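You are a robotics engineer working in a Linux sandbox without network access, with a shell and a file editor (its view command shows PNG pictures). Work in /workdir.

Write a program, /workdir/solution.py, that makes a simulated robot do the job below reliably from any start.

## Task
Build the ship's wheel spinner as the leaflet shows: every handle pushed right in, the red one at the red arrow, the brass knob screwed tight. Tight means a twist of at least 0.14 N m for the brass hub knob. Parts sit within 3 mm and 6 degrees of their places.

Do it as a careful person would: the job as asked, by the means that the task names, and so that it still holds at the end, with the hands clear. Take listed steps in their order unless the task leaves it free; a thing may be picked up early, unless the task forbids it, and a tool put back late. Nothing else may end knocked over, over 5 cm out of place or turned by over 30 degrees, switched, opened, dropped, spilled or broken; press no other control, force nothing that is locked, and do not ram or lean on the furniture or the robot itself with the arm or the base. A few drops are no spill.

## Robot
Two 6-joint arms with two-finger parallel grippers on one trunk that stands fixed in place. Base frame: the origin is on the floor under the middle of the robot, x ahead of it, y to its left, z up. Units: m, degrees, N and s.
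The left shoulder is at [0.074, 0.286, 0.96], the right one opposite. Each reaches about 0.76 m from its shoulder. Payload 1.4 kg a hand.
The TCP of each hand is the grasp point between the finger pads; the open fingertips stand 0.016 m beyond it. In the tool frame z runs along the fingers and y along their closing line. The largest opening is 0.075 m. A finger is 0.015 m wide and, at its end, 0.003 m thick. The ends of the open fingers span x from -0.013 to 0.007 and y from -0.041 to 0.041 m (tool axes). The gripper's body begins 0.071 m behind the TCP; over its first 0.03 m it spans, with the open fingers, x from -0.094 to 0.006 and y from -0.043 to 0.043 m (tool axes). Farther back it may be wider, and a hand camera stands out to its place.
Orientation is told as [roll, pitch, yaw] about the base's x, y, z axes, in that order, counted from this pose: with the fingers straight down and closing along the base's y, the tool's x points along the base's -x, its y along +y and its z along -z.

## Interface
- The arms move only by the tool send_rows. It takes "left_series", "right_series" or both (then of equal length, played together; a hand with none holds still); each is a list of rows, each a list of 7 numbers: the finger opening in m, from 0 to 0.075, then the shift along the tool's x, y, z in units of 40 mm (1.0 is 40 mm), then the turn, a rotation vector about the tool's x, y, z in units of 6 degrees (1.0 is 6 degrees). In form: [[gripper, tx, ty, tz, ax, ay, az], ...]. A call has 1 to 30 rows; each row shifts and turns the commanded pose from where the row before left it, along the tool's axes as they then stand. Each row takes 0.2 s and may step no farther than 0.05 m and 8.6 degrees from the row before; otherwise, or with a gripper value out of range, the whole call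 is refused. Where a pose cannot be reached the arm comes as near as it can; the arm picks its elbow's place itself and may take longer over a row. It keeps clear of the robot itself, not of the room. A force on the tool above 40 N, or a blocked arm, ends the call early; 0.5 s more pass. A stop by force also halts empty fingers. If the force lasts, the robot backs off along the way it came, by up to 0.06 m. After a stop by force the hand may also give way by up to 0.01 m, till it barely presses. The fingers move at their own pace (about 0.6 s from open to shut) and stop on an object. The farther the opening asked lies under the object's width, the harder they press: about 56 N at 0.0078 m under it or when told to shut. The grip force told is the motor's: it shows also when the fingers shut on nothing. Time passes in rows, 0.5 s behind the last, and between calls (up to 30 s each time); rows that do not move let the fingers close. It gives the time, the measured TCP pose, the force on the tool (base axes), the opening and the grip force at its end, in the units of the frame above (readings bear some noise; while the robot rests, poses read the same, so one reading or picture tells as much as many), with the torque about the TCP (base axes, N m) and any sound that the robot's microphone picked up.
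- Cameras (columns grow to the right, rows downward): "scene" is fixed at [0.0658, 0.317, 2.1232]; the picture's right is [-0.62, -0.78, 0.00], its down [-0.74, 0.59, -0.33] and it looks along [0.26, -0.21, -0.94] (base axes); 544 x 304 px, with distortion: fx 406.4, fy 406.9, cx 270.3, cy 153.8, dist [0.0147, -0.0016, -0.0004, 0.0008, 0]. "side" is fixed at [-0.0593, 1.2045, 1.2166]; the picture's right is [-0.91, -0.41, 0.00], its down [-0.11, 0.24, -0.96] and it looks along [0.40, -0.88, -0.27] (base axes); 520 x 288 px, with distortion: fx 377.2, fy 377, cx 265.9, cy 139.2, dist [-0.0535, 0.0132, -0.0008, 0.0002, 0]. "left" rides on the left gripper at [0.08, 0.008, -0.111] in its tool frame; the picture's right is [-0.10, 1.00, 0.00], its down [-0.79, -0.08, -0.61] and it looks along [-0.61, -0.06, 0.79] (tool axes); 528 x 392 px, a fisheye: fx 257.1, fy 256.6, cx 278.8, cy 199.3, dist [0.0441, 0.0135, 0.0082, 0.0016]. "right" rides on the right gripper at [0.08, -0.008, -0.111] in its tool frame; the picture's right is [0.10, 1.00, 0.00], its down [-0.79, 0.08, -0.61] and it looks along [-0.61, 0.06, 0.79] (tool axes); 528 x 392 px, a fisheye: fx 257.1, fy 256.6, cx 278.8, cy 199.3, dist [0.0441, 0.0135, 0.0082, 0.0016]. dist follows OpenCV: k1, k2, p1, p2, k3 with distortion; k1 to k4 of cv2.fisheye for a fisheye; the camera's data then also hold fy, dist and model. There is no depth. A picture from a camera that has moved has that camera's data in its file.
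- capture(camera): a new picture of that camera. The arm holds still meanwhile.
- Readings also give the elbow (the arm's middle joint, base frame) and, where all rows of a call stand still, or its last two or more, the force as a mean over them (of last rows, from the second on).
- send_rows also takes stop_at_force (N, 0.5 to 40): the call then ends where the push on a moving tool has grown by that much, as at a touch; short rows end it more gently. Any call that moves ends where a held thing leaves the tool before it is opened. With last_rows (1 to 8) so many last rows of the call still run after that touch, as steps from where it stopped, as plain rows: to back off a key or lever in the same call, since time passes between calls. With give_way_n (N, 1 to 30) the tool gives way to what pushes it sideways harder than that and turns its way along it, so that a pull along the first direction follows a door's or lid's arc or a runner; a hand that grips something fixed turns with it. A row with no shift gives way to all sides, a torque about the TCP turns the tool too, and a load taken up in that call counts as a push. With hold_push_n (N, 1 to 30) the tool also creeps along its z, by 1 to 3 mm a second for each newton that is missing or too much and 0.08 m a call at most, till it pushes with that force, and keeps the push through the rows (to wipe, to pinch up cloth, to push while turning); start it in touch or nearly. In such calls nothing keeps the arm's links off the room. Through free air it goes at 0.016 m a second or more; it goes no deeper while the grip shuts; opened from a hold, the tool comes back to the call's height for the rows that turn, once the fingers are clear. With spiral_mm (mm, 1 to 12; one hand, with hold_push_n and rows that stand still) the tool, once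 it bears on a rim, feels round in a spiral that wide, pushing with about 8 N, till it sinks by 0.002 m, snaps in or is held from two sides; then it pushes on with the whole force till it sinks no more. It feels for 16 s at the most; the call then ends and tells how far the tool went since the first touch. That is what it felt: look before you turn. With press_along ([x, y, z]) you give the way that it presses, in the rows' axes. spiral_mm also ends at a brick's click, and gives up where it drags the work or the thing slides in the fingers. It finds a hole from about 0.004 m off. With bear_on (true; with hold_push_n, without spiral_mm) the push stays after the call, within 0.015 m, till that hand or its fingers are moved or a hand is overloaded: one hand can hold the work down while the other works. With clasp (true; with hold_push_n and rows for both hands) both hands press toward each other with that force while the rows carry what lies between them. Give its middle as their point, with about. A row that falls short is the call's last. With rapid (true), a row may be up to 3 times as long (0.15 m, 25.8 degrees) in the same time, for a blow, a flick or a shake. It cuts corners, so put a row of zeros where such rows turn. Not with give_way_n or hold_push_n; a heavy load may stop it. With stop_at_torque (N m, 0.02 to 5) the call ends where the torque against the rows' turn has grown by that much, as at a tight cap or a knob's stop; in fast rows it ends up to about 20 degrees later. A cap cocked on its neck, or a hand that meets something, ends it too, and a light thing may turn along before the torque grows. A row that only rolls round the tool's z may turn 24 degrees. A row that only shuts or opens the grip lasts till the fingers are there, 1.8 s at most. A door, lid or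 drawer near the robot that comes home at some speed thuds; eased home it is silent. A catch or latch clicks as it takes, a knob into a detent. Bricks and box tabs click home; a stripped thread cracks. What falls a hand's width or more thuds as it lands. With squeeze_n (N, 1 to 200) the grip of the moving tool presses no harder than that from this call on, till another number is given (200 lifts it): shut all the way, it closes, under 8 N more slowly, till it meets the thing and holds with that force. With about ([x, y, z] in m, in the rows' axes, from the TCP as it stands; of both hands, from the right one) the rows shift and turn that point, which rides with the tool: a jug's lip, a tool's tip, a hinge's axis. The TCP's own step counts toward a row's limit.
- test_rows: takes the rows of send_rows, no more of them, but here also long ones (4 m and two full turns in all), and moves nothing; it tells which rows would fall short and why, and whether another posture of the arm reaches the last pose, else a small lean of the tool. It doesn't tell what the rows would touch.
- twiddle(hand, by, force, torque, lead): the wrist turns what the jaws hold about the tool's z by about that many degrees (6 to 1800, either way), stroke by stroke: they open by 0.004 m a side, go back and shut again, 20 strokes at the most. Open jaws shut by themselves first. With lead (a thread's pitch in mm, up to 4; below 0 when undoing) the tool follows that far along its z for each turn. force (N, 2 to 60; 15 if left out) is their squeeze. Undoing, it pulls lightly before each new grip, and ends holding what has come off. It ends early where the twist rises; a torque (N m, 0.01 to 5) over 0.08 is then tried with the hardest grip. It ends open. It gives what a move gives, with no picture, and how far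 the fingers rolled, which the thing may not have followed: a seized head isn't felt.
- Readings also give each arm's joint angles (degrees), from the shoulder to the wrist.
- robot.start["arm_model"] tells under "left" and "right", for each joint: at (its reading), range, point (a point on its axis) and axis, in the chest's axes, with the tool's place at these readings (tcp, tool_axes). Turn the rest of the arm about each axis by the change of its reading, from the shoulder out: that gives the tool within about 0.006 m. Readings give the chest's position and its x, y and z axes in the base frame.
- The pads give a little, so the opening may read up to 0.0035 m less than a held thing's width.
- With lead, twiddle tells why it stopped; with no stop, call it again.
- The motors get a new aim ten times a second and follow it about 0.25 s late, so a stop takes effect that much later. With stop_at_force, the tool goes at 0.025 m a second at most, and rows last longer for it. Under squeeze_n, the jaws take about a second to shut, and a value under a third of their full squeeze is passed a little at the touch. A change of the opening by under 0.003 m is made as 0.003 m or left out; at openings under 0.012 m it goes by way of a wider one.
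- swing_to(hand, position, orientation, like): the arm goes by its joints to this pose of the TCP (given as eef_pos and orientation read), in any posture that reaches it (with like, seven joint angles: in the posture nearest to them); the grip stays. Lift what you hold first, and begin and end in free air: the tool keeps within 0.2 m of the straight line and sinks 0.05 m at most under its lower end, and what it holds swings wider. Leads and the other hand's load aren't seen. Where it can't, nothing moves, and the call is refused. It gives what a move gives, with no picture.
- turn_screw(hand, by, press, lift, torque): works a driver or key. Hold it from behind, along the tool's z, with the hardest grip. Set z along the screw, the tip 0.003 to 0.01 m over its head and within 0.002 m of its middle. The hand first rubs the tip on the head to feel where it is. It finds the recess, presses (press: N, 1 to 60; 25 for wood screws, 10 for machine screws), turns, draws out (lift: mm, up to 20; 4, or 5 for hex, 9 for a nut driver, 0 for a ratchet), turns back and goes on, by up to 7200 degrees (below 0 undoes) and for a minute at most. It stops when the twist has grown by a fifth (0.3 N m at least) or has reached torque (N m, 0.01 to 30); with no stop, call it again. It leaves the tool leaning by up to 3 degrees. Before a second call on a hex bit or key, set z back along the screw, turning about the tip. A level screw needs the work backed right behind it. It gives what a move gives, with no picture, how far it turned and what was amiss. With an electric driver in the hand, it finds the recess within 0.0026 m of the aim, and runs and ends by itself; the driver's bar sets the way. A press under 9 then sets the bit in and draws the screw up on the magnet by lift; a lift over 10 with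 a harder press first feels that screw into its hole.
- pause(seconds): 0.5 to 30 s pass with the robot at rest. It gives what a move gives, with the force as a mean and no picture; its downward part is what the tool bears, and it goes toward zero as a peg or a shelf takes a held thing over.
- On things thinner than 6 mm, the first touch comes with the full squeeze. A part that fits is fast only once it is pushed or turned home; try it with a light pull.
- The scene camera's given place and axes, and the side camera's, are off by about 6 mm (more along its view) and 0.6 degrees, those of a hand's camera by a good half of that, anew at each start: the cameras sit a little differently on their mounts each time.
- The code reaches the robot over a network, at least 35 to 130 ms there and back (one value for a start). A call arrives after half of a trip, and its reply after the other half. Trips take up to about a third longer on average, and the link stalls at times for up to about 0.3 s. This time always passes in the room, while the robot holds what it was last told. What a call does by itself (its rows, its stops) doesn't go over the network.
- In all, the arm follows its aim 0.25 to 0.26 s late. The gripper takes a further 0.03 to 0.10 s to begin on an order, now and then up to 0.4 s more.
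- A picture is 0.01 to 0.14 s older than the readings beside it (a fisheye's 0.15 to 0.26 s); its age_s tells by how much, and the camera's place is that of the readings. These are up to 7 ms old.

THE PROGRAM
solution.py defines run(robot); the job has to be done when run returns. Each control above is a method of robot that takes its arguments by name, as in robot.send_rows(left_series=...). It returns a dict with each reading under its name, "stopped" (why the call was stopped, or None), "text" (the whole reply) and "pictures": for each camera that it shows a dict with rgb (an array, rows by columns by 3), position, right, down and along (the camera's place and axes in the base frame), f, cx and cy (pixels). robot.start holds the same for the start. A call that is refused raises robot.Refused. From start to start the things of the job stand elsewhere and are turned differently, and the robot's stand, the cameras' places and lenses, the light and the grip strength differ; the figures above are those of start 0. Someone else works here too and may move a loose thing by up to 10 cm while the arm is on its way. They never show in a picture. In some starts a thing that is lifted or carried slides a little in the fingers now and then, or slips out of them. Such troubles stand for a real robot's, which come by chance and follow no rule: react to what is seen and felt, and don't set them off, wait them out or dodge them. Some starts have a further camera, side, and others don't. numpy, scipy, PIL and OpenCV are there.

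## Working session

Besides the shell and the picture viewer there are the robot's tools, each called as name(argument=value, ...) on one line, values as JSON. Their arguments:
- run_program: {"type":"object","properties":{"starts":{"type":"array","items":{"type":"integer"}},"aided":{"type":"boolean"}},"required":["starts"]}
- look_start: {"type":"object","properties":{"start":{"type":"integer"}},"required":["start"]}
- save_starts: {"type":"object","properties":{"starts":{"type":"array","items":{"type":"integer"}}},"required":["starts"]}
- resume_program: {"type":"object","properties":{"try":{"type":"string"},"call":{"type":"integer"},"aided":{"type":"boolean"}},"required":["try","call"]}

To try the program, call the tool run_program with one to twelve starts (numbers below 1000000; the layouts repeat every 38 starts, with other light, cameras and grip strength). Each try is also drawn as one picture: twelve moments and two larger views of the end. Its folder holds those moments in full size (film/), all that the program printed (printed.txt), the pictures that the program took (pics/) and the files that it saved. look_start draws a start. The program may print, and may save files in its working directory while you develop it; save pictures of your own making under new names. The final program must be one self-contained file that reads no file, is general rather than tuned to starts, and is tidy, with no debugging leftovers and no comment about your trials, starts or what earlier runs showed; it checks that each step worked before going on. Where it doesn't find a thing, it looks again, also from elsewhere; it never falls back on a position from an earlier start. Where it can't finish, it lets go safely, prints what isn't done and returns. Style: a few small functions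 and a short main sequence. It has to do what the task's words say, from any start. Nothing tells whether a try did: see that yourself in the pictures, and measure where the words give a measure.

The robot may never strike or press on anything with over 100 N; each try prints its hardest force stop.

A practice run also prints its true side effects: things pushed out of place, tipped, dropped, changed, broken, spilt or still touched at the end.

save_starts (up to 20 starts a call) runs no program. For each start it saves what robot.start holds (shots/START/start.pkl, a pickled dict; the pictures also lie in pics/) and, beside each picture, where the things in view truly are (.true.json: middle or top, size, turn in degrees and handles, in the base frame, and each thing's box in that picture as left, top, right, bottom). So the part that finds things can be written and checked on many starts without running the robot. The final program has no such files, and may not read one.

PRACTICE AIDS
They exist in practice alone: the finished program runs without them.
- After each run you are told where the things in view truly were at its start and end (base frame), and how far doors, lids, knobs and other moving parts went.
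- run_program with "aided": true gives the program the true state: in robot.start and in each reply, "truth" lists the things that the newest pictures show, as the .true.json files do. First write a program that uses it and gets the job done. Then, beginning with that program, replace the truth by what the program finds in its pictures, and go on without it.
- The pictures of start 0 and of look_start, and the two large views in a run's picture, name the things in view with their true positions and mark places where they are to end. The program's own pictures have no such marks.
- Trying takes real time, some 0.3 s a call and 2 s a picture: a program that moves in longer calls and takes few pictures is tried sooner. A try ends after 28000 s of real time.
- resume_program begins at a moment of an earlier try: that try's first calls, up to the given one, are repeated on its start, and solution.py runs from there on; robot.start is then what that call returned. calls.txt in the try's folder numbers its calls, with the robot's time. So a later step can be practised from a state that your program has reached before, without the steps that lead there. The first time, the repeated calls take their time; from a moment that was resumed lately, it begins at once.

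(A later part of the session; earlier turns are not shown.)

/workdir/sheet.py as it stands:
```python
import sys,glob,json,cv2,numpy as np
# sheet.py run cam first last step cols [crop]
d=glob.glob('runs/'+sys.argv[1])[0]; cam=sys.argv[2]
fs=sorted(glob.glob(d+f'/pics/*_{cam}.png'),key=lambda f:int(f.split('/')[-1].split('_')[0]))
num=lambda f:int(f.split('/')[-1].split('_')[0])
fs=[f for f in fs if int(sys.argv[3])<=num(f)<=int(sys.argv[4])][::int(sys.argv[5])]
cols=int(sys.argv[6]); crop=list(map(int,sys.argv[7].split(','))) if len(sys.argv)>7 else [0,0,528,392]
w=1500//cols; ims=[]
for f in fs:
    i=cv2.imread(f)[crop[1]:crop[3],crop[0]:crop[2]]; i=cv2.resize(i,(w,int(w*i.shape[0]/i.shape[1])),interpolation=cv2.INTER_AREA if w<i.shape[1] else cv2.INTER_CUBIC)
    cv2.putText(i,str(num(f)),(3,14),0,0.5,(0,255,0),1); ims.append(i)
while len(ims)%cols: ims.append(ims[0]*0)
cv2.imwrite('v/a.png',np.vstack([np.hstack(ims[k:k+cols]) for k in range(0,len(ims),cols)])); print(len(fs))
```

```bash
cd /workdir && sed -n 528,800p solution.py
```

```text
    if np.median(inside) < np.median(outside) + 0.11:
        return "none"
    return "red" if np.median(inside) > 0.95 else "brown"


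# ---------------------------------------------------------------- the hands

class Failed(Exception):
    """A step did not work out."""


class Slipped(Failed):
    """A thing left the fingers, over this place."""

    def __init__(self, place):
        super().__init__("a part slipped out of the fingers")
        self.place = place


def held_pose(position, heading, lean):
    """A tool pose whose fingers lean away from the camera, toward `heading`, and close level."""
    return shift(*position) @ turn(Z, heading) @ turn(Y, -lean) @ DOWN


class Hand:
    """One arm with its camera. Its poses are the readings, corrected by what it last saw at rest."""

    def __init__(self, robot, name):
        self.robot, self.name = robot, name
        shoulder = np.array(robot.start["arm_model"][name]["point"][0])
        self.root = np.array(robot.start["chest position"]) + shoulder * [1, 1, 0]
        self.tilt, self.offset, self.opening = np.eye(3), np.zeros(3), OPEN
        self.held = self.taken_at = None        # a held thing in the tool's axes, and the reading where it was taken
        self.note(robot.start)
        self.told_mount = inv(self.read) @ View(robot.start["pictures"][name]).pose
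        self.mounts = []
        self.find_mount(robot.start["pictures"][name])

    def note(self, reply):
        self.read = tool_pose(reply[f"{self.name}_eef_pos"], reply[f"{self.name}_orientation"])
        self.width = reply[f"{self.name}_gripper_width"]
        self.stopped = reply["stopped"]

    @property
    def pose(self):
        return pose(self.read[:3, 3] + self.offset, self.tilt @ self.read[:3, :3])

    def as_read(self, T):
        return pose(T[:3, 3] - self.offset, self.tilt.T @ T[:3, :3])

    def bearing(self, T):
        return azimuth(T[:3, 3] - self.root)

    def ease(self, T):
        """How many degrees the joints keep from their limits, and the elbow from straight, at a tool pose."""
        T = self.as_read(T)
        wrist = apply(T, (-0.0435, 0, -0.167)) - self.root
        arm = turn(Z, -azimuth(wrist))
        wrist, (x, _, z) = apply(arm, wrist), (arm @ T)[:3, :3].T
        lean = np.arctan2(z[0], -z[2])
        out, up = wrist[0] - 0.02 - 0.074 * np.sin(lean), wrist[2] + 0.074 * np.cos(lean)
        bend = (out ** 2 + up ** 2 - 0.264 ** 2 - 0.252 ** 2) / (2 * 0.264 * 0.252)
        if bend >= 1:
            return -28 - 100 * (bend - 1)
        bend = np.arccos(bend)
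        forearm = np.arctan2(up, out) - np.arctan2(0.264 * np.sin(bend), 0.252 + 0.264 * np.cos(bend))
        pitch = np.degrees(forearm - lean) + 76.2
        roll = np.degrees(np.arccos(np.clip(-x @ (np.cos(lean), 0, np.sin(lean)), -1, 1)))
        return min(np.degrees(bend) - 28, 88 - abs(pitch), 88 - np.degrees(np.arcsin(abs(z[1]))), 118 - roll)

    def eased(self, T):
        """A pose, with the fingers leaning further outward where the arm would be too straight."""
        poses = {lean: about(T, -lean, radial(self.bearing(T) + 90)) @ T for lean in range(0, 21, 4)}
        return poses[max(poses, key=lambda lean: min(self.ease(poses[lean]), 4) - 0.1 * lean)]

    def play(self, path, **options):
        """Runs through tool poses, one row each."""
        poses = [self.read] + [self.as_read(T) for T in path]
        steps = [inv(a) @ b for a, b in zip(poses, poses[1:])]
        rows = [[float(v) for v in (self.opening, *step[:3, 3] / 0.04, *np.degrees(rotvec(step)) / 6)] for step in steps]
        for first in range(0, len(rows), 30):
            try:
                self.note(self.robot.send_rows(**{f"{self.name}_series": rows[first:first + 30]}, **options))
            except self.robot.Refused as why:
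                raise Failed(f"a move was refused: {why}")
            if self.held is not None and self.width < 0.008:
                place, self.held = self.pose @ self.held, None
                raise Slipped(place)
            if self.stopped:
                break

    def line(self, target, step=0.02):
        start = self.pose
        way, spin = target[:3, 3] - start[:3, 3], rotvec(inv(start) @ target)
        count = int(max(np.linalg.norm(way) / step, np.degrees(np.linalg.norm(spin)) / 7)) + 1
        return [shift(*way * f) @ start @ nudge(np.r_[0, 0, 0, spin * f]) for f in np.arange(1, count + 1) / count]

    def miss(self, target):
        step = inv(self.pose) @ target
        return max(np.linalg.norm(step[:3, 3]), 0.05 * np.linalg.norm(rotvec(step)))

    def move(self, target, within=0.004, step=0.02):
        for _ in range(4):
            self.play(self.line(target, step))
            if self.miss(target) < within:
                return
            if self.stopped:
                raise Failed(f"the {self.name} hand was stopped on its way")
        if self.miss(target) > 0.015:
            raise Failed(f"the {self.name} hand does not reach its aim")

    def travel(self, target, height, within=0.004):
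        """Goes to a pose, crossing at a height if it is not near."""
        if apart(self.pose, target) > 0.03:
            if self.pose[2, 3] < height - 0.01:
                self.move(self.eased(above(self.pose, height - self.pose[2, 3])), 0.012)
            if target[2, 3] < height - 0.01:
                self.move(self.eased(above(target, height - target[2, 3])), 0.012)
        self.move(target, within)

    def push(self, direction, force, rows):
        self.play([self.pose] * rows, hold_push_n=force, press_along=(self.pose[:3, :3].T @ direction).tolist())

    def grip(self, opening):
        if opening > 0:
            self.held = None
        self.opening = opening
        for _ in range(3):
            self.play([self.pose] * 3)
            if not self.stopped:
                return

    def find_mount(self, picture):
        """Places the camera on the hand by where it sees the open fingers."""
        view = View(picture)
        view.pose = self.told_mount
        for step in ((0, 0, 0), (3, 0, -4), (-3, 0, 4), (0, 3, 0), (0, -3, 0)):
            fingers = Body(view, shift(*np.array(step) / 1000), fingers_model, [0.005] * 3 + [0.3] * 3)
            T, share = fit([fingers], (10, 6, 3, 2))[0]
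            self.mounts.append((share, inv(T) @ self.told_mount))
        self.mount = max(self.mounts, key=lambda found: found[0])[1]

    def look(self):
        self.note(self.robot.pause(seconds=0.5))
        picture = self.robot.capture(camera=self.name)["pictures"][self.name]
        if self.width > OPEN - 0.0005 and len(self.mounts) < 20:
            self.find_mount(picture)
        view = View(picture)
        view.pose = self.pose @ self.mount
        view.clear = 1 - silhouette(view, self.pose, gripper_shapes(self.width), 3)
        rows, columns = np.indices(view.clear.shape)
        view.clear[np.hypot(columns - view.middle[0], rows - view.middle[1]) > 300] = 0
        view.clear = cv2.erode(view.clear, np.ones((3, 3)), borderValue=0)
        return view

    def level(self, view, T, height):
        """Corrects the hand and its view by a thing seen at T that truly lies level at `height`."""
        before, tcp = self.pose, self.pose[:3, 3]
        righting = nudge(np.r_[0, 0, 0, np.cross(T[:3, 2], Z)])
        self.tilt = righting[:3, :3] @ self.tilt
        self.offset[2] += height - (tcp + apply(righting, T[:3, 3] - tcp))[2]
        view.pose = self.pose @ inv(before) @ view.pose
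        return upright(self.pose @ inv(before) @ T, height)


# ---------------------------------------------------------------- looking and taking

CLEAR = 0.885           # fingertips pass over everything at this height
LEANS = (10, 15, 20, 25, 30, 35, 40)


class Job:
    """The hands, and where the things were last seen. Till then: the middle of the area to search."""

    def __init__(self, robot):
        self.left, self.right = Hand(robot, "left"), Hand(robot, "right")
        self.board = shift(0.46, -0.2, BOARD_TOP)
        self.base = shift(0.46, 0.1, DISC_TOP)
        self.wheel = shift(0.43, 0.42, BOARD_TOP + WHEEL_THICK)
        self.knob = self.front = None
        self.home = None        # where the base stood before the hands worked on it
        self.avoid = []         # places at which the wheel is better not taken
        self.fallen = None      # where the part of the present step slipped out
        self.started = False    # whether that part is on its stud or in its hole
        self.failures = 0       # of the present step
        self.handles = 0        # how many are right in


def easiest(options, poses, cost):
    """The cheapest option among those whose (hand, pose) pairs all lie well within reach."""
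    return max(options, key=lambda option: min(12, *(hand.ease(T) for hand, T in poses(option))) - cost(option))


def gaze(hand, place):
    """Holds the camera over a place, so that the fingers do not hide it."""
    def over(lean):
        return held_pose(place[:3, 3], hand.bearing(place), lean) @ shift(-0.026, 0, -0.15)
    hand.travel(over(easiest((0, *LEANS), lambda lean: [(hand, over(lean))], lambda lean: 0.1 * lean)), CLEAR, 0.015)


def views(hand, place, from_here=True):
    """Pictures of a place: from where the hand is, from over it and from around it."""
    if from_here:
        yield hand.look()
    for aside in ((0, 0), (-0.05, 0.08), (-0.05, -0.08), (0.05, 0)):
        gaze(hand, shift(*aside) @ place)
        yield hand.look()


def look_for(hand, part, near, reach, from_here=True):
    for view in views(hand, near, from_here):
        T = sight(view, part, near, reach)
        if T is not None:
            return view, T
    raise Failed(f"the {part.name} is not to be seen")


def survey(job):
    job.board = job.front = job.right.level(*look_for(job.right, BOARD, job.board, 0.2, False), BOARD_TOP)
    park(job.right)
    job.base = job.left.level(*look_for(job.left, BASE, job.base, 0.22, False), DISC_TOP)
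    job.knob = job.board @ shift(0.06, 0)


def approach(hand, thing, grip_on, see, heights):
    """Comes down over a thing, looking again at each height and following if it has moved."""
    for height in heights:
        for _ in range(4):
            hand.travel(above(grip_on(thing), height), CLEAR, 0.003)
            thing = see(thing)
            if hand.miss(above(grip_on(thing), height)) < 0.015 + 0.25 * height:
                break
        else:
            raise Failed("the hand does not get over the thing")
    return thing


def take(hand, grip, width):
    """Goes down to a grip and shuts the fingers, which must then have the right width between them."""
    if apart(hand.pose, grip) > 0.009:
        hand.move(above(grip, hand.pose[2, 3] - grip[2, 3]))
    for within in (0.0015, 0.0025):
        if hand.miss(grip) > within:
            hand.move(grip, within, 0.008)
    opening = hand.opening
    hand.grip(0)
    if abs(hand.width - width) > 0.0022:
        let_go(hand, opening)
        raise Failed(f"the {hand.name} hand missed its grip")
    hand.taken_at = hand.read


def let_go(hand, opening):
    hand.grip(opening)
    hand.move(hand.eased(above(hand.pose, 0.045)), 0.01, 0.012)


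def park(hand):
    rest = held_pose((0.32, 0.3 * np.sign(hand.root[1]), 0.95), 0, 10)
    if hand.miss(rest) > 0.03:
        hand.travel(rest, CLEAR, 0.02)


def stand_back(hand):
    """Sets a held thing down where it was taken, lets go and withdraws, as far as each of these can be done."""
    if hand.held is not None:
        with suppress(Failed):
            hand.travel(above(hand.pose @ inv(hand.read) @ hand.taken_at, 0.02), CLEAR, 0.002)
            hand.push(-Z, 3, 10)
    if hand.opening == 0:
        with suppress(Failed):
            let_go(hand, min(hand.width + 0.02, OPEN))
    with suppress(Failed):
```

```bash
cd /workdir && sed -n 968,1200p solution.py; sed -n 1478,1510p solution.py
```

```text
        raise Failed("the wheel does not sit on its axle")


# ---------------------------------------------------------------- the knob

KNOB_WIDTH, KNOB_OPENING = 0.0305, 0.048
ON_THREAD, SCREWED_DOWN = 0.0555, 0.048        # the knob's foot over the disc
ON_AXIS = [0.0001, 0.0001, 0.003, 0, 0, 0]


def knob_grip(knob, heading, lean):
    return held_pose(knob[:3, 3] + 0.012 * Z, heading, lean) @ shift(z=-0.01)


def on_axle(job, height):
    return shift(*job.base[:2, 3], DISC_TOP + height)


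def ground(job, T):
    """The height of what lies under a place."""
    if np.all(abs(apply(inv(job.board), T[:3, 3])[:2]) < (0.12, 0.135)):
        return BOARD_TOP
    return DISC_TOP if apart(T, job.base) < 0.112 else TABLE


def see_board(job, hand, view):
    """Finds the handle board, and levels the hand by it."""
    board = sight(view, BOARD, job.board)
    if board is not None:
        job.board = hand.level(view, board, BOARD_TOP)
    return board is not None


def landmarks(job, place):
    """The ways to level a hand near a place, the better one first."""
    by_board = ground(job, place) == BOARD_TOP or apart(place, job.base) > 0.25
    return (see_board, see_spinner) if by_board else (see_spinner, see_board)


def along_sight(camera, T, height):
    """Slides a pose along a camera's line of sight to a height."""
    ray = (T - camera)[:3, 3]
    return shift(*ray * (height - T[2, 3]) / ray[2]) @ T


def find_knob(job, hand, from_here=True):
    for view in views(hand, job.knob, from_here):
        if any(see(job, hand, view) for see in landmarks(job, job.knob)):
            T = sight(view, KNOB, job.knob, 0.15)
            if T is not None:
                job.knob = track(view, KNOB, along_sight(view.pose, T, ground(job, T)))[0]
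                return job.knob
    raise Failed("the knob is not to be seen")


def knob_heading(job, hand, lean):
    """The heading at which the fingers have room beside the loose knob; after a failure, another one."""
    def poses(aside):
        return [(hand, above(knob_grip(job.knob, hand.bearing(job.knob) + aside, lean), h)) for h in (0, 0.07)]

    def cost(aside):
        fingers = apply(poses(aside)[0][1], list(product((-0.02, -0.007, 0.006), (-0.029, 0.029), [0])))
        x, y, _ = np.vstack([apply(inv(job.board @ cradle), fingers) for cradle in CRADLES]).T
        room = min(*np.hypot(np.maximum(abs(x) - 0.02, 0), y) - 0.012, *np.hypot(*(fingers - job.base[:3, 3]).T[:2]) - 0.112)
        return 0.05 * abs(aside - (0, 40, -40)[job.failures % 3]) - 1500 * min(room, 0.008)

    return hand.bearing(job.knob) + easiest(range(-90, 91, 10), poses, cost)


def pick_knob(job, hand, lean):
    hand.opening = KNOB_OPENING
    for _ in range(3):
        heading = knob_heading(job, hand, lean)
        approach(hand, job.knob, lambda T: knob_grip(T, heading, lean), lambda _: find_knob(job, hand), (0.07, 0.03))
        if abs(knob_heading(job, hand, lean) - heading) < 15:
            break
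    take(hand, knob_grip(job.knob, heading, lean), KNOB_WIDTH)
    held = inv(hand.pose) @ track(hand.look(), KNOB, job.knob)[0]
    hand.held = shift(y=-held[1, 3]) @ held


def free_spot(job):
    """A clear place on the table between the handle board and the base, for both hands."""
    def room(spot):
        x, y, _ = abs(apply(inv(job.board), spot[:3, 3]))
        return min(apart(spot, job.base) - 0.112, np.hypot(max(x - 0.12, 0), max(y - 0.135, 0)), 0.05)

    def reach(spot):
        return max(apart(spot, shift(*hand.root)) for hand in (job.left, job.right))

    grid = product(np.arange(-0.115, 0, 0.01), np.arange(0, 0.4, 0.01))
    spots = [upright(job.front @ shift(x, y), TABLE) for x, y in grid]
    return max(spots, key=lambda spot: room(spot) - 0.05 * reach(spot))


def pass_knob(job):
    """The right hand sets the knob down where the left hand reaches it."""
    hand, spot = job.right, free_spot(job)
    lean = easiest(LEANS, lambda lean: [(hand, above(knob_grip(T, hand.bearing(T), lean), h))
                                        for T in (job.knob, spot) for h in (0, 0.07)], lambda lean: 0.1 * lean)
    pick_knob(job, hand, lean)
    spot = free_spot(job)

    def aim(height):
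        T = knob_grip(spot, hand.bearing(spot), lean)
        return shift(*(above(spot, height) - T @ hand.held)[:3, 3]) @ T

    hand.travel(aim(0.015), TABLE + 0.075)
    hand.push(-Z, 3, 10)
    job.knob = spot
    let_go(hand, KNOB_OPENING)
    park(hand)


def fetch_knob(job, lean):
    """Gets the knob into the left hand, with the right hand's help where it lies too far off."""
    def left_reaches():
        return job.left.ease(above(knob_grip(job.knob, job.left.bearing(job.knob), lean), 0.05)) > 0

    if job.fallen is not None:
        job.knob, job.fallen = upright(job.fallen, TABLE), None
    finder, other = (job.left, job.right) if job.knob[1, 3] > job.base[1, 3] - 0.16 else (job.right, job.left)
    park(other)
    find_knob(job, finder, False)
    if left_reaches():
        park(job.right)
    else:
        park(job.left)
        pass_knob(job)
    pick_knob(job, job.left, lean)


def see_held_knob(job):
    """Finds the base and the knob in the hand; returns the height of the knob's foot over the disc."""
    hand = job.left
    view = hand.look()
    if not see_spinner(job, hand, view.without(hand.pose @ hand.held, [KNOB_SHAPE])):
        raise Failed("the base is not to be seen under the knob")
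    view.pose = hand.pose @ hand.mount
    knob, share = track(view, KNOB, hand.pose @ hand.held, ON_AXIS)
    if share < 0.25:
        raise Failed("the knob is not to be seen in the hand")
    hand.held = inv(hand.pose) @ knob
    return knob[2, 3] - DISC_TOP


def start_knob(job, heading, lean):
    """Sets the held knob over the stud. Where it lands on the stud's top, that tells how far it is from the camera."""
    hand = job.left

    def aim(place):
        T = knob_grip(place, heading, lean)
        return shift(*(place - T @ hand.held)[:3, 3]) @ T

    for height in (0.025, 0.008):
        hand.travel(aim(on_axle(job, STUD_TOP + height)), CLEAR + 0.015)
        see_held_knob(job)
    for tries in range(24):
        place = on_axle(job, STUD_TOP + 0.004) @ shift(*0.0001 * tries * radial(137.5 * tries))
        for _ in range(12):
            hand.play(hand.line(aim(place)))
            if np.linalg.norm((hand.pose @ hand.held - place)[:3, 3] * (1, 1, 0.25)) < 0.0007:
                break
        hand.push(-Z, 5, 8)
        height = see_held_knob(job)
        if height < STUD_TOP - 0.0025:
            job.knob, job.started, hand.held = on_axle(job, ON_THREAD), True, None
            return
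        on_top = along_sight(hand.pose @ hand.mount, hand.pose @ hand.held, DISC_TOP + min(STUD_TOP, height + 0.0005))
        hand.held = inv(hand.pose) @ on_top
    raise Failed("the knob does not go onto the stud")


def see_knob_on_stud(job):
    """Finds the base and the knob on the stud; returns the height of the knob's foot over the disc."""
    view = find_spinner(job, job.left)
    knob, share = track(view, KNOB, on_axle(job, job.knob[2, 3] - DISC_TOP), ON_AXIS)
    if share < 0.25:
        job.started, job.fallen = False, job.base
        raise Failed("the knob is not on its stud")
    job.knob = knob
    return knob[2, 3] - DISC_TOP


def twist(job, degrees, torque):
    """Turns the gripped knob clockwise, drawing the base back to its home; tells whether the torque stopped it."""
    hand = job.left
    back = np.clip((job.home - job.base)[:2, 3], -0.005, 0.005) * degrees / 100
    hand.play([shift(*back * f) @ about(job.base, -degrees * f) @ hand.pose for f in np.linspace(0, 1, 21)[1:]],
              stop_at_torque=torque)
    return bool(hand.stopped) and "torque" in hand.stopped


def screw_knob(job, heading, lean, swing):
    """Runs the knob down stroke by stroke. It is tight once it stalls the wrist or takes the base along."""
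    hand, down, job.home = job.left, False, job.base
    for _ in range(80):
        if hand.opening > 0:
            if hand.miss(knob_grip(job.knob, heading, lean)) > 0.002:
                hand.move(knob_grip(job.knob, heading, lean), 0.002)
            hand.grip(0)
        facing = yaw(job.base)
        stalled = twist(job, 14, 0.3) if down else twist(job, 2 * swing, 0.2)
        hand.grip(KNOB_OPENING - 0.005)
        hand.move(knob_grip(job.knob, heading, lean), 0.004)
        height = see_knob_on_stud(job)
        resists = (stalled or wrap(facing - yaw(job.base)) > 4) and height < SCREWED_DOWN + 0.0015
        if resists and down:
            return
        down = resists or down and stalled
    raise Failed("the knob does not get tight")


def fit_knob(job):
    hand = job.left
    bearing = hand.bearing(job.base)
    lean, swing = easiest(
        product(LEANS, (30, 40, 50)),
        lambda way: [(hand, knob_grip(on_axle(job, h), bearing + a, way[0]))
                     for h in (0.045, 0.09) for a in (-way[1], way[1])],
        lambda way: 0.2 * way[0] - 0.1 * way[1])
    if job.started:
        hand.opening = KNOB_OPENING
        approach(hand, job.knob, lambda T: knob_grip(T, bearing + swing, lean),
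                 lambda _: on_axle(job, see_knob_on_stud(job)), [0.04])
    else:
        fetch_knob(job, lean)
        start_knob(job, bearing + swing, lean)
    screw_knob(job, bearing + swing, lean, swing)
    let_go(hand, KNOB_OPENING)


# ---------------------------------------------------------------- the handles
    job.wheel, job.handles = job.wheel @ turn(Z, 60), job.handles + 1


# ---------------------------------------------------------------- the job

def attempt(job, step):
    """Does a step; where it fails, the hands let go and stand back, and it is tried again."""
    job.fallen, job.started, job.failures = None, False, 0
    while True:
        try:
            return step(job)
        except Failed as why:
            if isinstance(why, Slipped):
                job.fallen = why.place
            stand_back(job.right)
            stand_back(job.left)
            job.failures += 1
            if job.failures == 6:
                raise
            print(f"Trying again, because {why}.")


def run(robot):
    job = Job(robot)
    steps = [survey, mount_wheel, fit_knob, find_arrow] + [fit_handle] * 6
    try:
        while steps:
            attempt(job, steps[0])
            del steps[0]
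    except Failed as why:
        print(f"Giving up, because {why}. Not done:", ", ".join(step.__name__.replace("_", " ") for step in steps))
    stand_back(job.right)
    stand_back(job.left)
```

```bash
cd /workdir && python3 sheet.py 049_start249 right 80 100 1 4 && cp v/a.png v/b.png && python3 sheet.py 049_start249 left 105 150 1 4
```

```text
4
11
```

View /workdir/v/b.png

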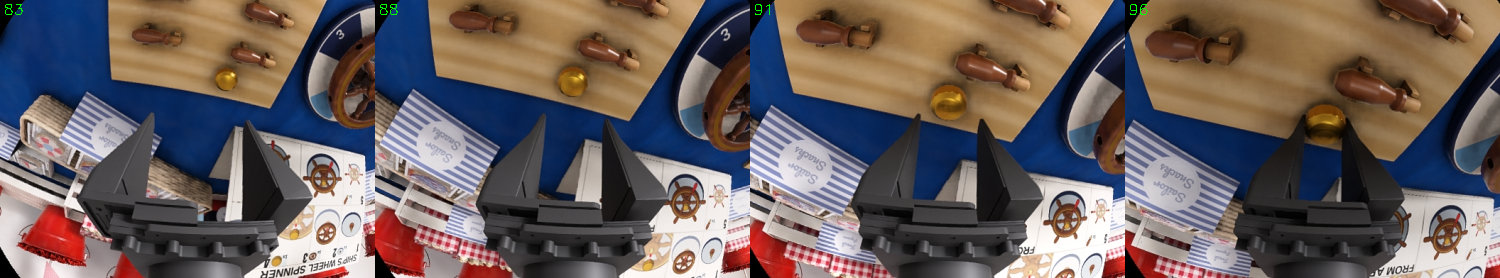

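View /workdir/v/a.png

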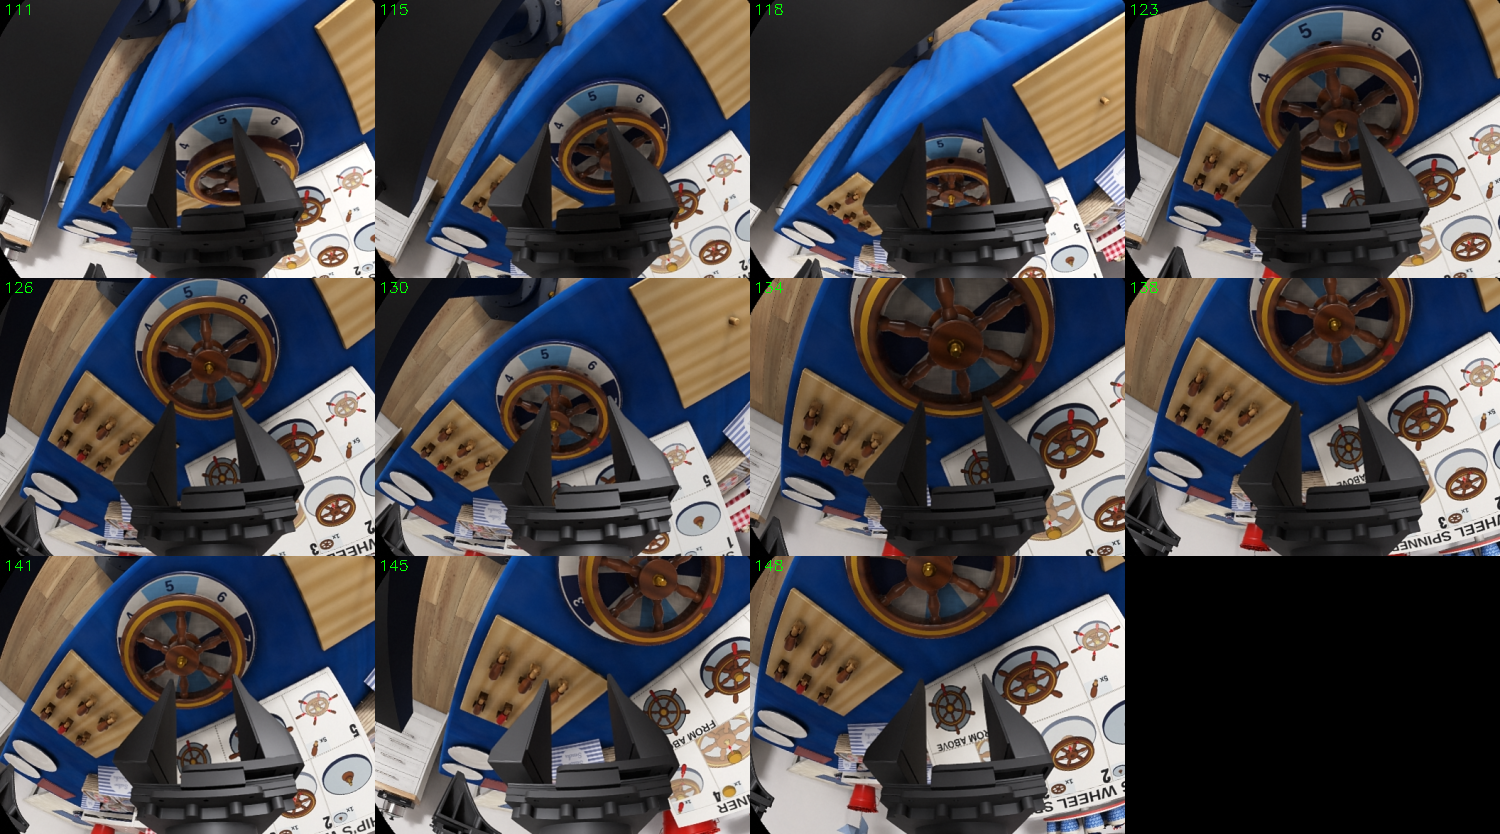

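```bash
cd /workdir && grep -l -i "slip" runs/*/printed.txt | while read f; do echo "== $f"; grep -n -i -E "Trying|Giving|slip" $f | head -8 | cut -c1-160; done 2>/dev/null | tail -120; cat build.sh; ls exp* 2>/dev/null | head -30
```

```text
== runs/023_start1/printed.txt
1:Not done: a part slipped out of the fingers
== runs/039_start158/printed.txt
1:Trying again, because a part slipped out of the fingers.
2:Trying again, because a handle is not right in.
== runs/040_start91/printed.txt
1:Trying again, because a part slipped out of the fingers.
2:Trying again, because a handle is not right in.
== runs/042_start221/printed.txt
1:Trying again, because a part slipped out of the fingers.
2:Trying again, because the knob is not to be seen.
3:Trying again, because the knob is not to be seen.
4:Trying again, because the knob is not to be seen.
5:Trying again, because the left hand does not reach its aim.
6:Giving up, because the right hand does not reach its aim. Not done: fit knob, find arrow, fit handle, fit handle, fit handle, fit handle, fit handle, fit hand
== runs/043_start231/printed.txt
1:Trying again, because a part slipped out of the fingers.
== runs/049_start249/printed.txt
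1:Trying again, because a part slipped out of the fingers.
2:Trying again, because the knob is not to be seen.
3:Trying again, because the knob is not to be seen.
4:Trying again, because the knob is not to be seen.
5:Trying again, because the knob is not to be seen.
6:Trying again, because the knob is not to be seen.
7:Giving up, because the knob is not to be seen. Not done: fit knob, find arrow, fit handle, fit handle, fit handle, fit handle, fit handle, fit handle
#!/bin/bash
# build.sh [exp/file.py] : dev build; build.sh final : clean build
cd /workdir
if [ "$1" == "final" ]; then cat src/*.py | grep -v '^ *say(' > solution.py
else cat src/*.py $1 hooks.py > solution.py; fi
python3 -m py_compile solution.py && wc -l solution.py
creep.py
faults.py
handle.py
insert.py
knob.py
last.py
moved.py
peck.py
refuse.py
screw.py
screw2.py
spiral.py
steps.py
stud.py
survey.py
tight.py
under.py
wheel.py
```

```bash
cd /workdir && sed -n 76,90p runs/049_start249/calls.txt; head -3 runs/049_start249/calls.txt; ls runs | grep 221; d=$(ls -d runs/*start221 | head -1); ls $d/pics | grep png | tr '\n' ' ' | cut -c1-700; sed -n 70,110p $d/calls.txt | tr '\n' ';'
```

```text
76 117.6 s send_rows
77 119.1 s send_rows
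78 120.2 s pause
79 120.3 s capture
80 121.8 s send_rows
81 126.5 s send_rows
82 127.7 s send_rows
83 130.3 s send_rows
84 131.8 s send_rows
85 133.2 s send_rows
86 134.5 s send_rows
87 139.8 s send_rows
88 142.5 s send_rows
89 143.5 s send_rows
90 144.6 s pause
1 3.0 s send_rows
2 4.1 s pause
3 4.3 s capture
042_start221
000_left.png 000_right.png 000_scene.png 000_side.png 003_right.png 008_left.png 012_left.png 017_left.png 020_left.png 028_left.png 033_left.png 038_left.png 045_left.png 048_left.png 052_left.png 055_left.png 061_left.png 068_right.png 072_right.png 076_right.png 082_right.png 097_left.png 100_left.png 106_left.png 116_left.png 119_left.png 123_left.png 126_left.png 131_left.png 135_left.png 138_left.png 143_left.png 146_left.png 150_left.png 153_left.png 157_left.png 162_left.png 165_left.png 168_left.png 172_left.png 176_left.png 180_left.png 184_left.png 187_left.png 191_left.png 198_left.png 209_left.png 212_left.png 
70 83.1 s send_rows;71 86.5 s send_rows;72 87.6 s send_rows;73 90.2 s send_rows;74 91.5 s send_rows;75 92.9 s send_rows;76 94.1 s send_rows;77 97.8 s send_rows;78 101.6 s send_rows;79 102.5 s send_rows;80 103.6 s pause;81 103.6 s capture;82 105.6 s send_rows;83 106.7 s pause;84 106.7 s capture;85 108.8 s send_rows;86 109.6 s send_rows;87 110.9 s send_rows;88 112.0 s pause;89 112.0 s capture;90 113.9 s send_rows;91 116.1 s send_rows;92 117.4 s send_rows;93 118.8 s send_rows;94 121.7 s send_rows;95 124.9 s send_rows;96 126.0 s pause;97 126.0 s capture;98 128.7 s send_rows;99 129.7 s pause;100 129.8 s capture;101 133.1 s send_rows;102 134.1 s pause;103 134.2 s capture;104 137.3 s send_rows;105 138.4 s pause;106 138.6 s capture;107 143.1 s send_rows;108 146.3 s send_rows;109 147.3 s pause;110 147.4 s capture;
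```

```bash
cd /workdir && cat > solution.py <<'EOF'
def run(robot):
    s = robot.start
    print(s["text"][:900])
    for k in range(4):
        r = robot.capture(camera="right")
        print(r.get("time_s"), [t for t in r.get("truth", []) if "knob" in str(t)][:1])
    r = robot.capture(camera="scene")
    print(r.get("time_s"), [t for t in r.get("truth", []) if "knob" in str(t)][:1])
EOF
sed -n 296,333p solution_048.py
```

```text
# ---------------------------------------------------------------- the parts

TABLE = 0.76
DISC_TOP, BOARD_TOP = TABLE + 0.016, TABLE + 0.009
WHEEL_THICK, WHEEL_TOP = 0.022, 0.046       # the top of the mounted wheel, over the disc
STUD_TOP = 0.0595
RIM_IN, RIM_OUT = 0.066, 0.086
LYING = 0.0082                              # a handle's axis over what it lies on
COLLAR, PEG_TIP = 0.016, 0.031              # along a handle, from its middle

CRADLES = [shift(x, y, 0.019) @ turn(Z, 90) for y in (0.0632, -0.0618) for x in (-0.022, -0.08, 0.036)]
BOARD_SHAPE = box((-0.12, -0.135, -0.009), (0.12, 0.135, 0))
POST = [lathe([(0, 0.0265), (0.012, 0.015)]), lathe([(0.012, 0.015), (0.024, 0.016)]),
        lathe([(0.024, 0.007), (STUD_TOP, 0.005)])]
KNOB_SHAPE = lathe([(0.005, 0.0151), (0.0163, 0.0156), (0.0211, 0.0115), (0.023, 0.004)])
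KNOB_FOOT = lathe([(-0.002, 0.009), (0.003, 0.009)])
BULB, NECK, PEG = (apply(turn(Y, 90), lathe(profile)) for profile in (
    [(-0.031, 0.005), (-0.024, 0.009), (-0.007, 0.0083), (0.0085, 0.0052)],
    [(0.0085, 0.0052), (0.012, 0.0075), (COLLAR, 0.0075)],
    [(COLLAR, 0.005), (0.030, 0.005), (PEG_TIP, 0.004)]))
HANDLE_SHAPES = [BULB, NECK, PEG]
RIM_HULL = lathe([(0, 0.0845), (-0.002, 0.0867), (-0.02, 0.0867), (-WHEEL_THICK, 0.0855)])
HUB = lathe([(0, 0.022), (-WHEEL_THICK, 0.022)])
SPOKE_PROFILE = [(0.022, 0.0065), (0.027, 0.0065), (0.0315, 0.0045), (0.0445, 0.007), (0.058, 0.0045), (0.062, 0.0065)]
SPOKE_AXES = [turn(Z, a) @ shift(z=-WHEEL_THICK / 2) for a in range(0, 360, 60)]
SPOKES = [apply(axis @ turn(Y, 90), lathe(SPOKE_PROFILE)) for axis in SPOKE_AXES]
RIM = [np.vstack([circle(r, z, a, a + 20, 3) for r in (RIM_IN, RIM_OUT) for z in (0, -WHEEL_THICK)])
       for a in range(0, 360, 20)]
WHEEL_SHAPES = RIM + SPOKES + [HUB]

# A finger in the tool's axes: at each z, the x of its slanted edge and its thickness.
FINGER_Z = np.array([-62, -41, -25, -13, -1, 5, 12, 16]) / 1000
FINGER_BACK = np.array([-58, -43, -33, -25.7, -18.1, -13.3, -7.3, -3]) / 1000
FINGER_THICK = np.array([27, 19.4, 12.7, 7.7, 5.5, 4.4, 3.1, 2.5]) / 1000
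```

resume_program(try="049_start249", call=81, aided=true)

```text
start 249: the program ran to its end; ended at 127 s after 5 calls; force stops 0; side effects: wheel knob is still touched; picture: runs/050_start249/film.png
truly, at the start (base frame, m): numbered spinner base middle [0.413, 0.088, 0.797], turned -106.0 degrees; ship wheel middle [0.377, 0.425, 0.78], turned 178.0 degrees; wheel handle middle [0.315, -0.162, 0.788], turned 173.0 degrees; wheel handle middle [0.317, -0.287, 0.788], turned 173.0 degrees; wheel handle middle [0.373, -0.161, 0.788], turned 173.0 degrees; red wheel handle middle [0.375, -0.286, 0.788], turned 173.0 degrees; wheel handle middle [0.431, -0.16, 0.788], turned 173.0 degrees; wheel handle middle [0.433, -0.285, 0.788], turned 173.0 degrees; brass hub knob middle [0.476, -0.183, 0.781], turned 97.0 degrees; handle board middle [0.396, -0.224, 0.773], turned -89.0 degrees; striped menu card middle [0.627, -0.354, 0.799], turned -121.0 degrees; spinner leaflet middle [0.67, 0.08, 0.893], turned -90.0 degrees; wrapped lifebuoy biscuit middle [0.644, -0.487, 0.831], turned -119.0 degrees; wrapped whale biscuit middle [0.704, -0.385, 0.831], turned -119.0 degrees
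truly, at the end (base frame, m): numbered spinner base middle [0.397, 0.083, 0.797], turned -114.0 degrees; ship wheel middle [0.398, 0.083, 0.811], turned 25.0 degrees; wheel handle middle [0.315, -0.162, 0.788], turned 180.0 degrees; wheel handle middle [0.317, -0.287, 0.788], turned 180.0 degrees; wheel handle middle [0.373, -0.161, 0.788], turned 180.0 degrees; red wheel handle middle [0.375, -0.286, 0.788], turned 180.0 degrees; wheel handle middle [0.431, -0.16, 0.788], turned 180.0 degrees; wheel handle middle [0.433, -0.285, 0.788], turned 180.0 degrees; brass hub knob middle [0.247, 0.14, 0.826], turned 146.0 degrees; wheel board middle [0.404, 0.413, 0.771], turned -86.0 degrees; striped menu card middle [0.644, 0.456, 0.802], turned -55.0 degrees; handle board middle [0.396, -0.224, 0.773], turned -89.0 degrees; spinner leaflet middle [0.67, 0.08, 0.893], turned -90.0 degrees; wrapped whale biscuit middle [0.669, 0.551, 0.831], turned -53.0 degrees
time_s: 126.5
left_eef_pos: [0.3204, 0.2992, 0.956]
left_orientation: [-0.9, -12.1, 0.4]
left_wrist_force: [0.1, -0.1, -0.2]
left_torque: [0.02, -0.03, 0.03]
left_gripper_width: 0.0446
left_gripper_force: 0.0
left_joint angles: [-0.4, -3.9, 0.0, 112.9, 58.8, 89.1, -0.1]
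left_elbow: [0.0621, 0.2999, 1.2231]
right_eef_pos: [0.2555, 0.1303, 0.8371]
right_orientation: [1.7, -8.0, 64.9]
right_wrist_force: [-4.2, -8.4, -0.6]
right_torque: [0.03, -0.03, -0.07]
right_gripper_width: 0.0306
right_gripper_force: 59.2
right_joint angles: [64.9, 53.8, 0.0, 57.9, 60.4, 88.3, 0.1]
right_elbow: [0.159, -0.089, 1.116]
right joints allow a turn about the tool's z of: [120.0, -120.0]
chest position: [0.0001, 0.0001, 0.9601]
chest axes: [[1.0, 0.0, 0.0], [0.0, 1.0, 0.0], [0.0, 0.0, 1.0]]
None [{'name': 'brass hub knob', 'centre': [0.247, 0.14, 0.826], 'size': [0.032, 0.032, 0.025], 'yaw': 146.0, 'tilt': 2, 'foot_top_z': [0.813, 0.84]}]
None [{'name': 'brass hub knob', 'centre': [0.247, 0.14, 0.826], 'size': [0.032, 0.032, 0.025], 'yaw': 146.0, 'tilt': 2, 'foot_top_z': [0.813, 0.84]}]
None [{'name': 'brass hub knob', 'centre': [0.247, 0.14, 0.826], 'size': [0.032, 0.032, 0.025], 'yaw': 146.0, 'tilt': 2, 'foot_top_z': [0.813, 0.84]}]
None [{'name': 'brass hub knob', 'centre': [0.247, 0.14, 0.826], 'size': [0.032, 0.032, 0.025], 'yaw': 146.0, 'tilt': 2, 'foot_top_z': [0.813, 0.84]}]
None [{'name': 'brass hub knob', 'centre': [0.247, 0.14, 0.826], 'size': [0.032, 0.032, 0.025], 'yaw': 146.0, 'tilt': 2, 'foot_top_z': [0.813, 0.84]}]
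```

resume_program(try="042_start221", call=71, aided=true)

```text
start 221: the program ran to its end; ended at 87 s after 5 calls; force stops 0; side effects: wheel knob is still touched; picture: runs/051_start221/film.png
truly, at the start (base frame, m): numbered spinner base middle [0.447, 0.14, 0.797], turned -78.0 degrees; ship wheel middle [0.44, 0.444, 0.78], turned 60.0 degrees; wheel handle middle [0.364, -0.128, 0.788], turned 171.0 degrees; wheel handle middle [0.363, -0.253, 0.788], turned 171.0 degrees; wheel handle middle [0.422, -0.129, 0.788], turned 171.0 degrees; red wheel handle middle [0.421, -0.254, 0.788], turned 171.0 degrees; wheel handle middle [0.48, -0.129, 0.788], turned 171.0 degrees; wheel handle middle [0.479, -0.254, 0.788], turned 171.0 degrees; brass hub knob middle [0.532, -0.163, 0.781], turned -91.0 degrees; handle board middle [0.443, -0.192, 0.773], turned -91.0 degrees; striped menu card middle [0.677, -0.304, 0.799], turned -121.0 degrees
truly, at the end (base frame, m): numbered spinner base middle [0.447, 0.14, 0.797], turned -78.0 degrees; ship wheel middle [0.447, 0.14, 0.811], turned 19.0 degrees; wheel handle middle [0.364, -0.128, 0.788], turned 178.0 degrees; wheel handle middle [0.363, -0.253, 0.788], turned 178.0 degrees; wheel handle middle [0.422, -0.129, 0.788], turned 178.0 degrees; red wheel handle middle [0.421, -0.254, 0.788], turned 178.0 degrees; wheel handle middle [0.48, -0.129, 0.788], turned 178.0 degrees; wheel handle middle [0.479, -0.254, 0.788], turned 178.0 degrees; brass hub knob middle [0.328, -0.005, 0.828], turned -58.0 degrees; handle board middle [0.443, -0.192, 0.773], turned -91.0 degrees; wheel board middle [0.44, 0.444, 0.771], turned -90.0 degrees; spinner leaflet middle [0.72,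 0.13, 0.893], turned -90.0 degrees
time_s: 86.5
left_eef_pos: [0.3211, 0.3012, 0.9499]
left_orientation: [-0.4, -9.6, 0.2]
left_wrist_force: [1.6, 0.1, 0.2]
left_torque: [-0.01, -0.02, -0.03]
left_gripper_width: 0.0446
left_gripper_force: 0.1
left_joint angles: [-0.5, -1.3, 0.0, 111.8, 59.9, 89.6, -0.3]
left_elbow: [0.0741, 0.3, 1.2239]
right_eef_pos: [0.327, -0.0047, 0.8366]
right_orientation: [-0.8, -13.8, 48.2]
right_wrist_force: [-1.1, -1.7, -2.4]
right_torque: [0.12, 0.02, -0.01]
right_gripper_width: 0.0306
right_gripper_force: 51.9
right_joint angles: [48.2, 30.7, 0.0, 98.0, 37.4, 90.8, 0.0]
right_elbow: [0.1632, -0.1851, 1.1868]
right joints allow a turn about the tool's z of: [120.0, -120.0]
chest position: [0.0001, -0.0002, 0.96]
chest axes: [[1.0, 0.0, 0.0], [0.0, 1.0, 0.0], [0.0, 0.0, 1.0]]
None [{'name': 'brass hub knob', 'centre': [0.328, -0.005, 0.828], 'size': [0.032, 0.032, 0.025], 'yaw': -58.0, 'tilt': 1, 'foot_top_z': [0.815, 0.841]}]
None [{'name': 'brass hub knob', 'centre': [0.328, -0.005, 0.828], 'size': [0.032, 0.032, 0.025], 'yaw': -58.0, 'tilt': 1, 'foot_top_z': [0.815, 0.841]}]
None [{'name': 'brass hub knob', 'centre': [0.328, -0.005, 0.828], 'size': [0.032, 0.032, 0.025], 'yaw': -58.0, 'tilt': 1, 'foot_top_z': [0.815, 0.841]}]
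None [{'name': 'brass hub knob', 'centre': [0.328, -0.005, 0.828], 'size': [0.032, 0.032, 0.025], 'yaw': -58.0, 'tilt': 1, 'foot_top_z': [0.815, 0.841]}]
None [{'name': 'brass hub knob', 'centre': [0.328, -0.005, 0.828], 'size': [0.032, 0.032, 0.025], 'yaw': -58.0, 'tilt': 1, 'foot_top_z': [0.815, 0.841]}]
```

```bash
cd /workdir && cat > solution.py <<'EOF'
def run(robot):
    s = robot.start
    print("\n".join(l for l in s["text"].splitlines() if not l.startswith(("left_", "chest", "right_joint", "right_elbow", "truth")))[:900])
    for cam in ("right", "scene"):
        r = robot.capture(camera=cam)
        print([t for t in r.get("truth", []) if "knob" in str(t)][:1])
EOF
```

```text
(no output)
```

resume_program(try="049_start249", call=82, aided=true)

```text
start 249: the program ran to its end; ended at 128 s after 2 calls; force stops 0; side effects: wheel knob is still touched; picture: runs/052_start249/film.png
truly, at the start (base frame, m): numbered spinner base middle [0.413, 0.088, 0.797], turned -106.0 degrees; ship wheel middle [0.377, 0.425, 0.78], turned 178.0 degrees; wheel handle middle [0.315, -0.162, 0.788], turned 173.0 degrees; wheel handle middle [0.317, -0.287, 0.788], turned 173.0 degrees; wheel handle middle [0.373, -0.161, 0.788], turned 173.0 degrees; red wheel handle middle [0.375, -0.286, 0.788], turned 173.0 degrees; wheel handle middle [0.431, -0.16, 0.788], turned 173.0 degrees; wheel handle middle [0.433, -0.285, 0.788], turned 173.0 degrees; brass hub knob middle [0.476, -0.183, 0.781], turned 97.0 degrees; handle board middle [0.396, -0.224, 0.773], turned -89.0 degrees; striped menu card middle [0.627, -0.354, 0.799], turned -121.0 degrees; spinner leaflet middle [0.67, 0.08, 0.893], turned -90.0 degrees; wrapped lifebuoy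 biscuit middle [0.644, -0.487, 0.831], turned -119.0 degrees; wrapped whale biscuit middle [0.704, -0.385, 0.831], turned -119.0 degrees
truly, at the end (base frame, m): numbered spinner base middle [0.397, 0.083, 0.797], turned -114.0 degrees; ship wheel middle [0.398, 0.083, 0.811], turned 25.0 degrees; wheel handle middle [0.315, -0.162, 0.788], turned 180.0 degrees; wheel handle middle [0.317, -0.287, 0.788], turned 180.0 degrees; wheel handle middle [0.373, -0.161, 0.788], turned 180.0 degrees; red wheel handle middle [0.375, -0.286, 0.788], turned 180.0 degrees; wheel handle middle [0.431, -0.16, 0.788], turned 180.0 degrees; wheel handle middle [0.433, -0.285, 0.788], turned 180.0 degrees; brass hub knob middle [0.248, 0.14, 0.783], turned 146.0 degrees; wheel board middle [0.404, 0.413, 0.771], turned -86.0 degrees; striped menu card middle [0.644, 0.456, 0.802], turned -55.0 degrees; handle board middle [0.396, -0.224, 0.773], turned -89.0 degrees; spinner leaflet middle [0.67, 0.08, 0.893], turned -90.0 degrees; wrapped whale biscuit middle [0.669, 0.551, 0.831], turned -53.0 degrees
time_s: 127.7
right_eef_pos: [0.2565, 0.1309, 0.7954]
right_orientation: [2.0, -7.0, 65.1]
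right_wrist_force: [0.8, 3.7, 1.0]
right_torque: [-0.07, 0.0, -0.09]
right_gripper_width: 0.0306
right_gripper_force: 59.2
right joints allow a turn about the tool's z of: [120.0, -60.0]
[{'name': 'brass hub knob', 'centre': [0.248, 0.14, 0.784], 'size': [0.032, 0.032, 0.025], 'yaw': 146.0, 'tilt': 2, 'foot_top_z': [0.77, 0.797]}]
[{'name': 'brass hub knob', 'centre': [0.248, 0.14, 0.783], 'size': [0.032, 0.032, 0.025], 'yaw': 146.0, 'tilt': 2, 'foot_top_z': [0.77, 0.797]}]
```

resume_program(try="049_start249", call=83, aided=true)

```text
start 249: the program ran to its end; ended at 131 s after 2 calls; force stops 0; side effects: wheel knob is still touched; picture: runs/053_start249/film.png
truly, at the start (base frame, m): numbered spinner base middle [0.413, 0.088, 0.797], turned -106.0 degrees; ship wheel middle [0.377, 0.425, 0.78], turned 178.0 degrees; wheel handle middle [0.315, -0.162, 0.788], turned 173.0 degrees; wheel handle middle [0.317, -0.287, 0.788], turned 173.0 degrees; wheel handle middle [0.373, -0.161, 0.788], turned 173.0 degrees; red wheel handle middle [0.375, -0.286, 0.788], turned 173.0 degrees; wheel handle middle [0.431, -0.16, 0.788], turned 173.0 degrees; wheel handle middle [0.433, -0.285, 0.788], turned 173.0 degrees; brass hub knob middle [0.476, -0.183, 0.781], turned 97.0 degrees; handle board middle [0.396, -0.224, 0.773], turned -89.0 degrees; striped menu card middle [0.627, -0.354, 0.799], turned -121.0 degrees; spinner leaflet middle [0.67, 0.08, 0.893], turned -90.0 degrees; wrapped lifebuoy biscuit middle [0.644, -0.487, 0.831], turned -119.0 degrees; wrapped whale biscuit middle [0.704, -0.385, 0.831], turned -119.0 degrees
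truly, at the end (base frame, m): numbered spinner base middle [0.397, 0.083, 0.797], turned -114.0 degrees; ship wheel middle [0.398, 0.083, 0.811], turned 25.0 degrees; wheel handle middle [0.315, -0.162, 0.788], turned 180.0 degrees; wheel handle middle [0.317, -0.287, 0.788], turned 180.0 degrees; wheel handle middle [0.373, -0.161, 0.788], turned 180.0 degrees; red wheel handle middle [0.375, -0.286, 0.788], turned 180.0 degrees; wheel handle middle [0.431, -0.16, 0.788], turned 180.0 degrees; wheel handle middle [0.433, -0.285, 0.788], turned 180.0 degrees; brass hub knob middle [0.248, 0.139, 0.773], turned 146.0 degrees; wheel board middle [0.404, 0.413, 0.771], turned -86.0 degrees; striped menu card middle [0.644, 0.456, 0.802], turned -55.0 degrees; handle board middle [0.396, -0.224, 0.773], turned -89.0 degrees; spinner leaflet middle [0.67, 0.08, 0.893], turned -90.0 degrees; wrapped whale biscuit middle [0.669, 0.551, 0.831], turned -53.0 degrees
time_s: 130.3
right_eef_pos: [0.2558, 0.13, 0.784]
right_orientation: [2.0, -7.0, 65.2]
right_wrist_force: [2.1, 4.2, 4.1]
right_mean force: [-1.14, -0.99, 1.53]
right_torque: [0.0, -0.07, -0.03]
right_gripper_width: 0.0306
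right_gripper_force: 60.2
right joints allow a turn about the tool's z of: [120.0, -60.0]
[{'name': 'brass hub knob', 'centre': [0.248, 0.139, 0.773], 'size': [0.032, 0.032, 0.025], 'yaw': 146.0, 'tilt': 2, 'foot_top_z': [0.76, 0.786]}]
[{'name': 'brass hub knob', 'centre': [0.248, 0.139, 0.773], 'size': [0.032, 0.032, 0.025], 'yaw': 146.0, 'tilt': 2, 'foot_top_z': [0.76, 0.786]}]
```

resume_program(try="042_start221", call=72, aided=true)

```text
start 221: the program ran to its end; ended at 88 s after 2 calls; force stops 0; side effects: wheel knob is still touched; picture: runs/054_start221/film.png
truly, at the start (base frame, m): numbered spinner base middle [0.447, 0.14, 0.797], turned -78.0 degrees; ship wheel middle [0.44, 0.444, 0.78], turned 60.0 degrees; wheel handle middle [0.364, -0.128, 0.788], turned 171.0 degrees; wheel handle middle [0.363, -0.253, 0.788], turned 171.0 degrees; wheel handle middle [0.422, -0.129, 0.788], turned 171.0 degrees; red wheel handle middle [0.421, -0.254, 0.788], turned 171.0 degrees; wheel handle middle [0.48, -0.129, 0.788], turned 171.0 degrees; wheel handle middle [0.479, -0.254, 0.788], turned 171.0 degrees; brass hub knob middle [0.532, -0.163, 0.781], turned -91.0 degrees; handle board middle [0.443, -0.192, 0.773], turned -91.0 degrees; striped menu card middle [0.677, -0.304, 0.799], turned -121.0 degrees
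truly, at the end (base frame, m): numbered spinner base middle [0.447, 0.14, 0.797], turned -78.0 degrees; ship wheel middle [0.447, 0.14, 0.811], turned 19.0 degrees; wheel handle middle [0.364, -0.128, 0.788], turned 178.0 degrees; wheel handle middle [0.363, -0.253, 0.788], turned 178.0 degrees; wheel handle middle [0.422, -0.129, 0.788], turned 178.0 degrees; red wheel handle middle [0.421, -0.254, 0.788], turned 178.0 degrees; wheel handle middle [0.48, -0.129, 0.788], turned 178.0 degrees; wheel handle middle [0.479, -0.254, 0.788], turned 178.0 degrees; brass hub knob middle [0.33, -0.004, 0.788], turned -58.0 degrees; handle board middle [0.443, -0.192, 0.773], turned -91.0 degrees; wheel board middle [0.44, 0.444, 0.771], turned -90.0 degrees; spinner leaflet middle [0.72, 0.13, 0.893], turned -90.0 degrees
time_s: 87.6
right_eef_pos: [0.3296, -0.0042, 0.7962]
right_orientation: [-0.7, -14.4, 47.8]
right_wrist_force: [-0.5, 0.4, 1.7]
right_torque: [-0.03, 0.02, 0.0]
right_gripper_width: 0.0306
right_gripper_force: 51.9
right joints allow a turn about the tool's z of: [120.0, -120.0]
[{'name': 'brass hub knob', 'centre': [0.33, -0.004, 0.788], 'size': [0.032, 0.032, 0.025], 'yaw': -58.0, 'tilt': 1, 'foot_top_z': [0.775, 0.801]}]
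[{'name': 'brass hub knob', 'centre': [0.33, -0.004, 0.788], 'size': [0.032, 0.032, 0.025], 'yaw': -58.0, 'tilt': 1, 'foot_top_z': [0.775, 0.801]}]
```

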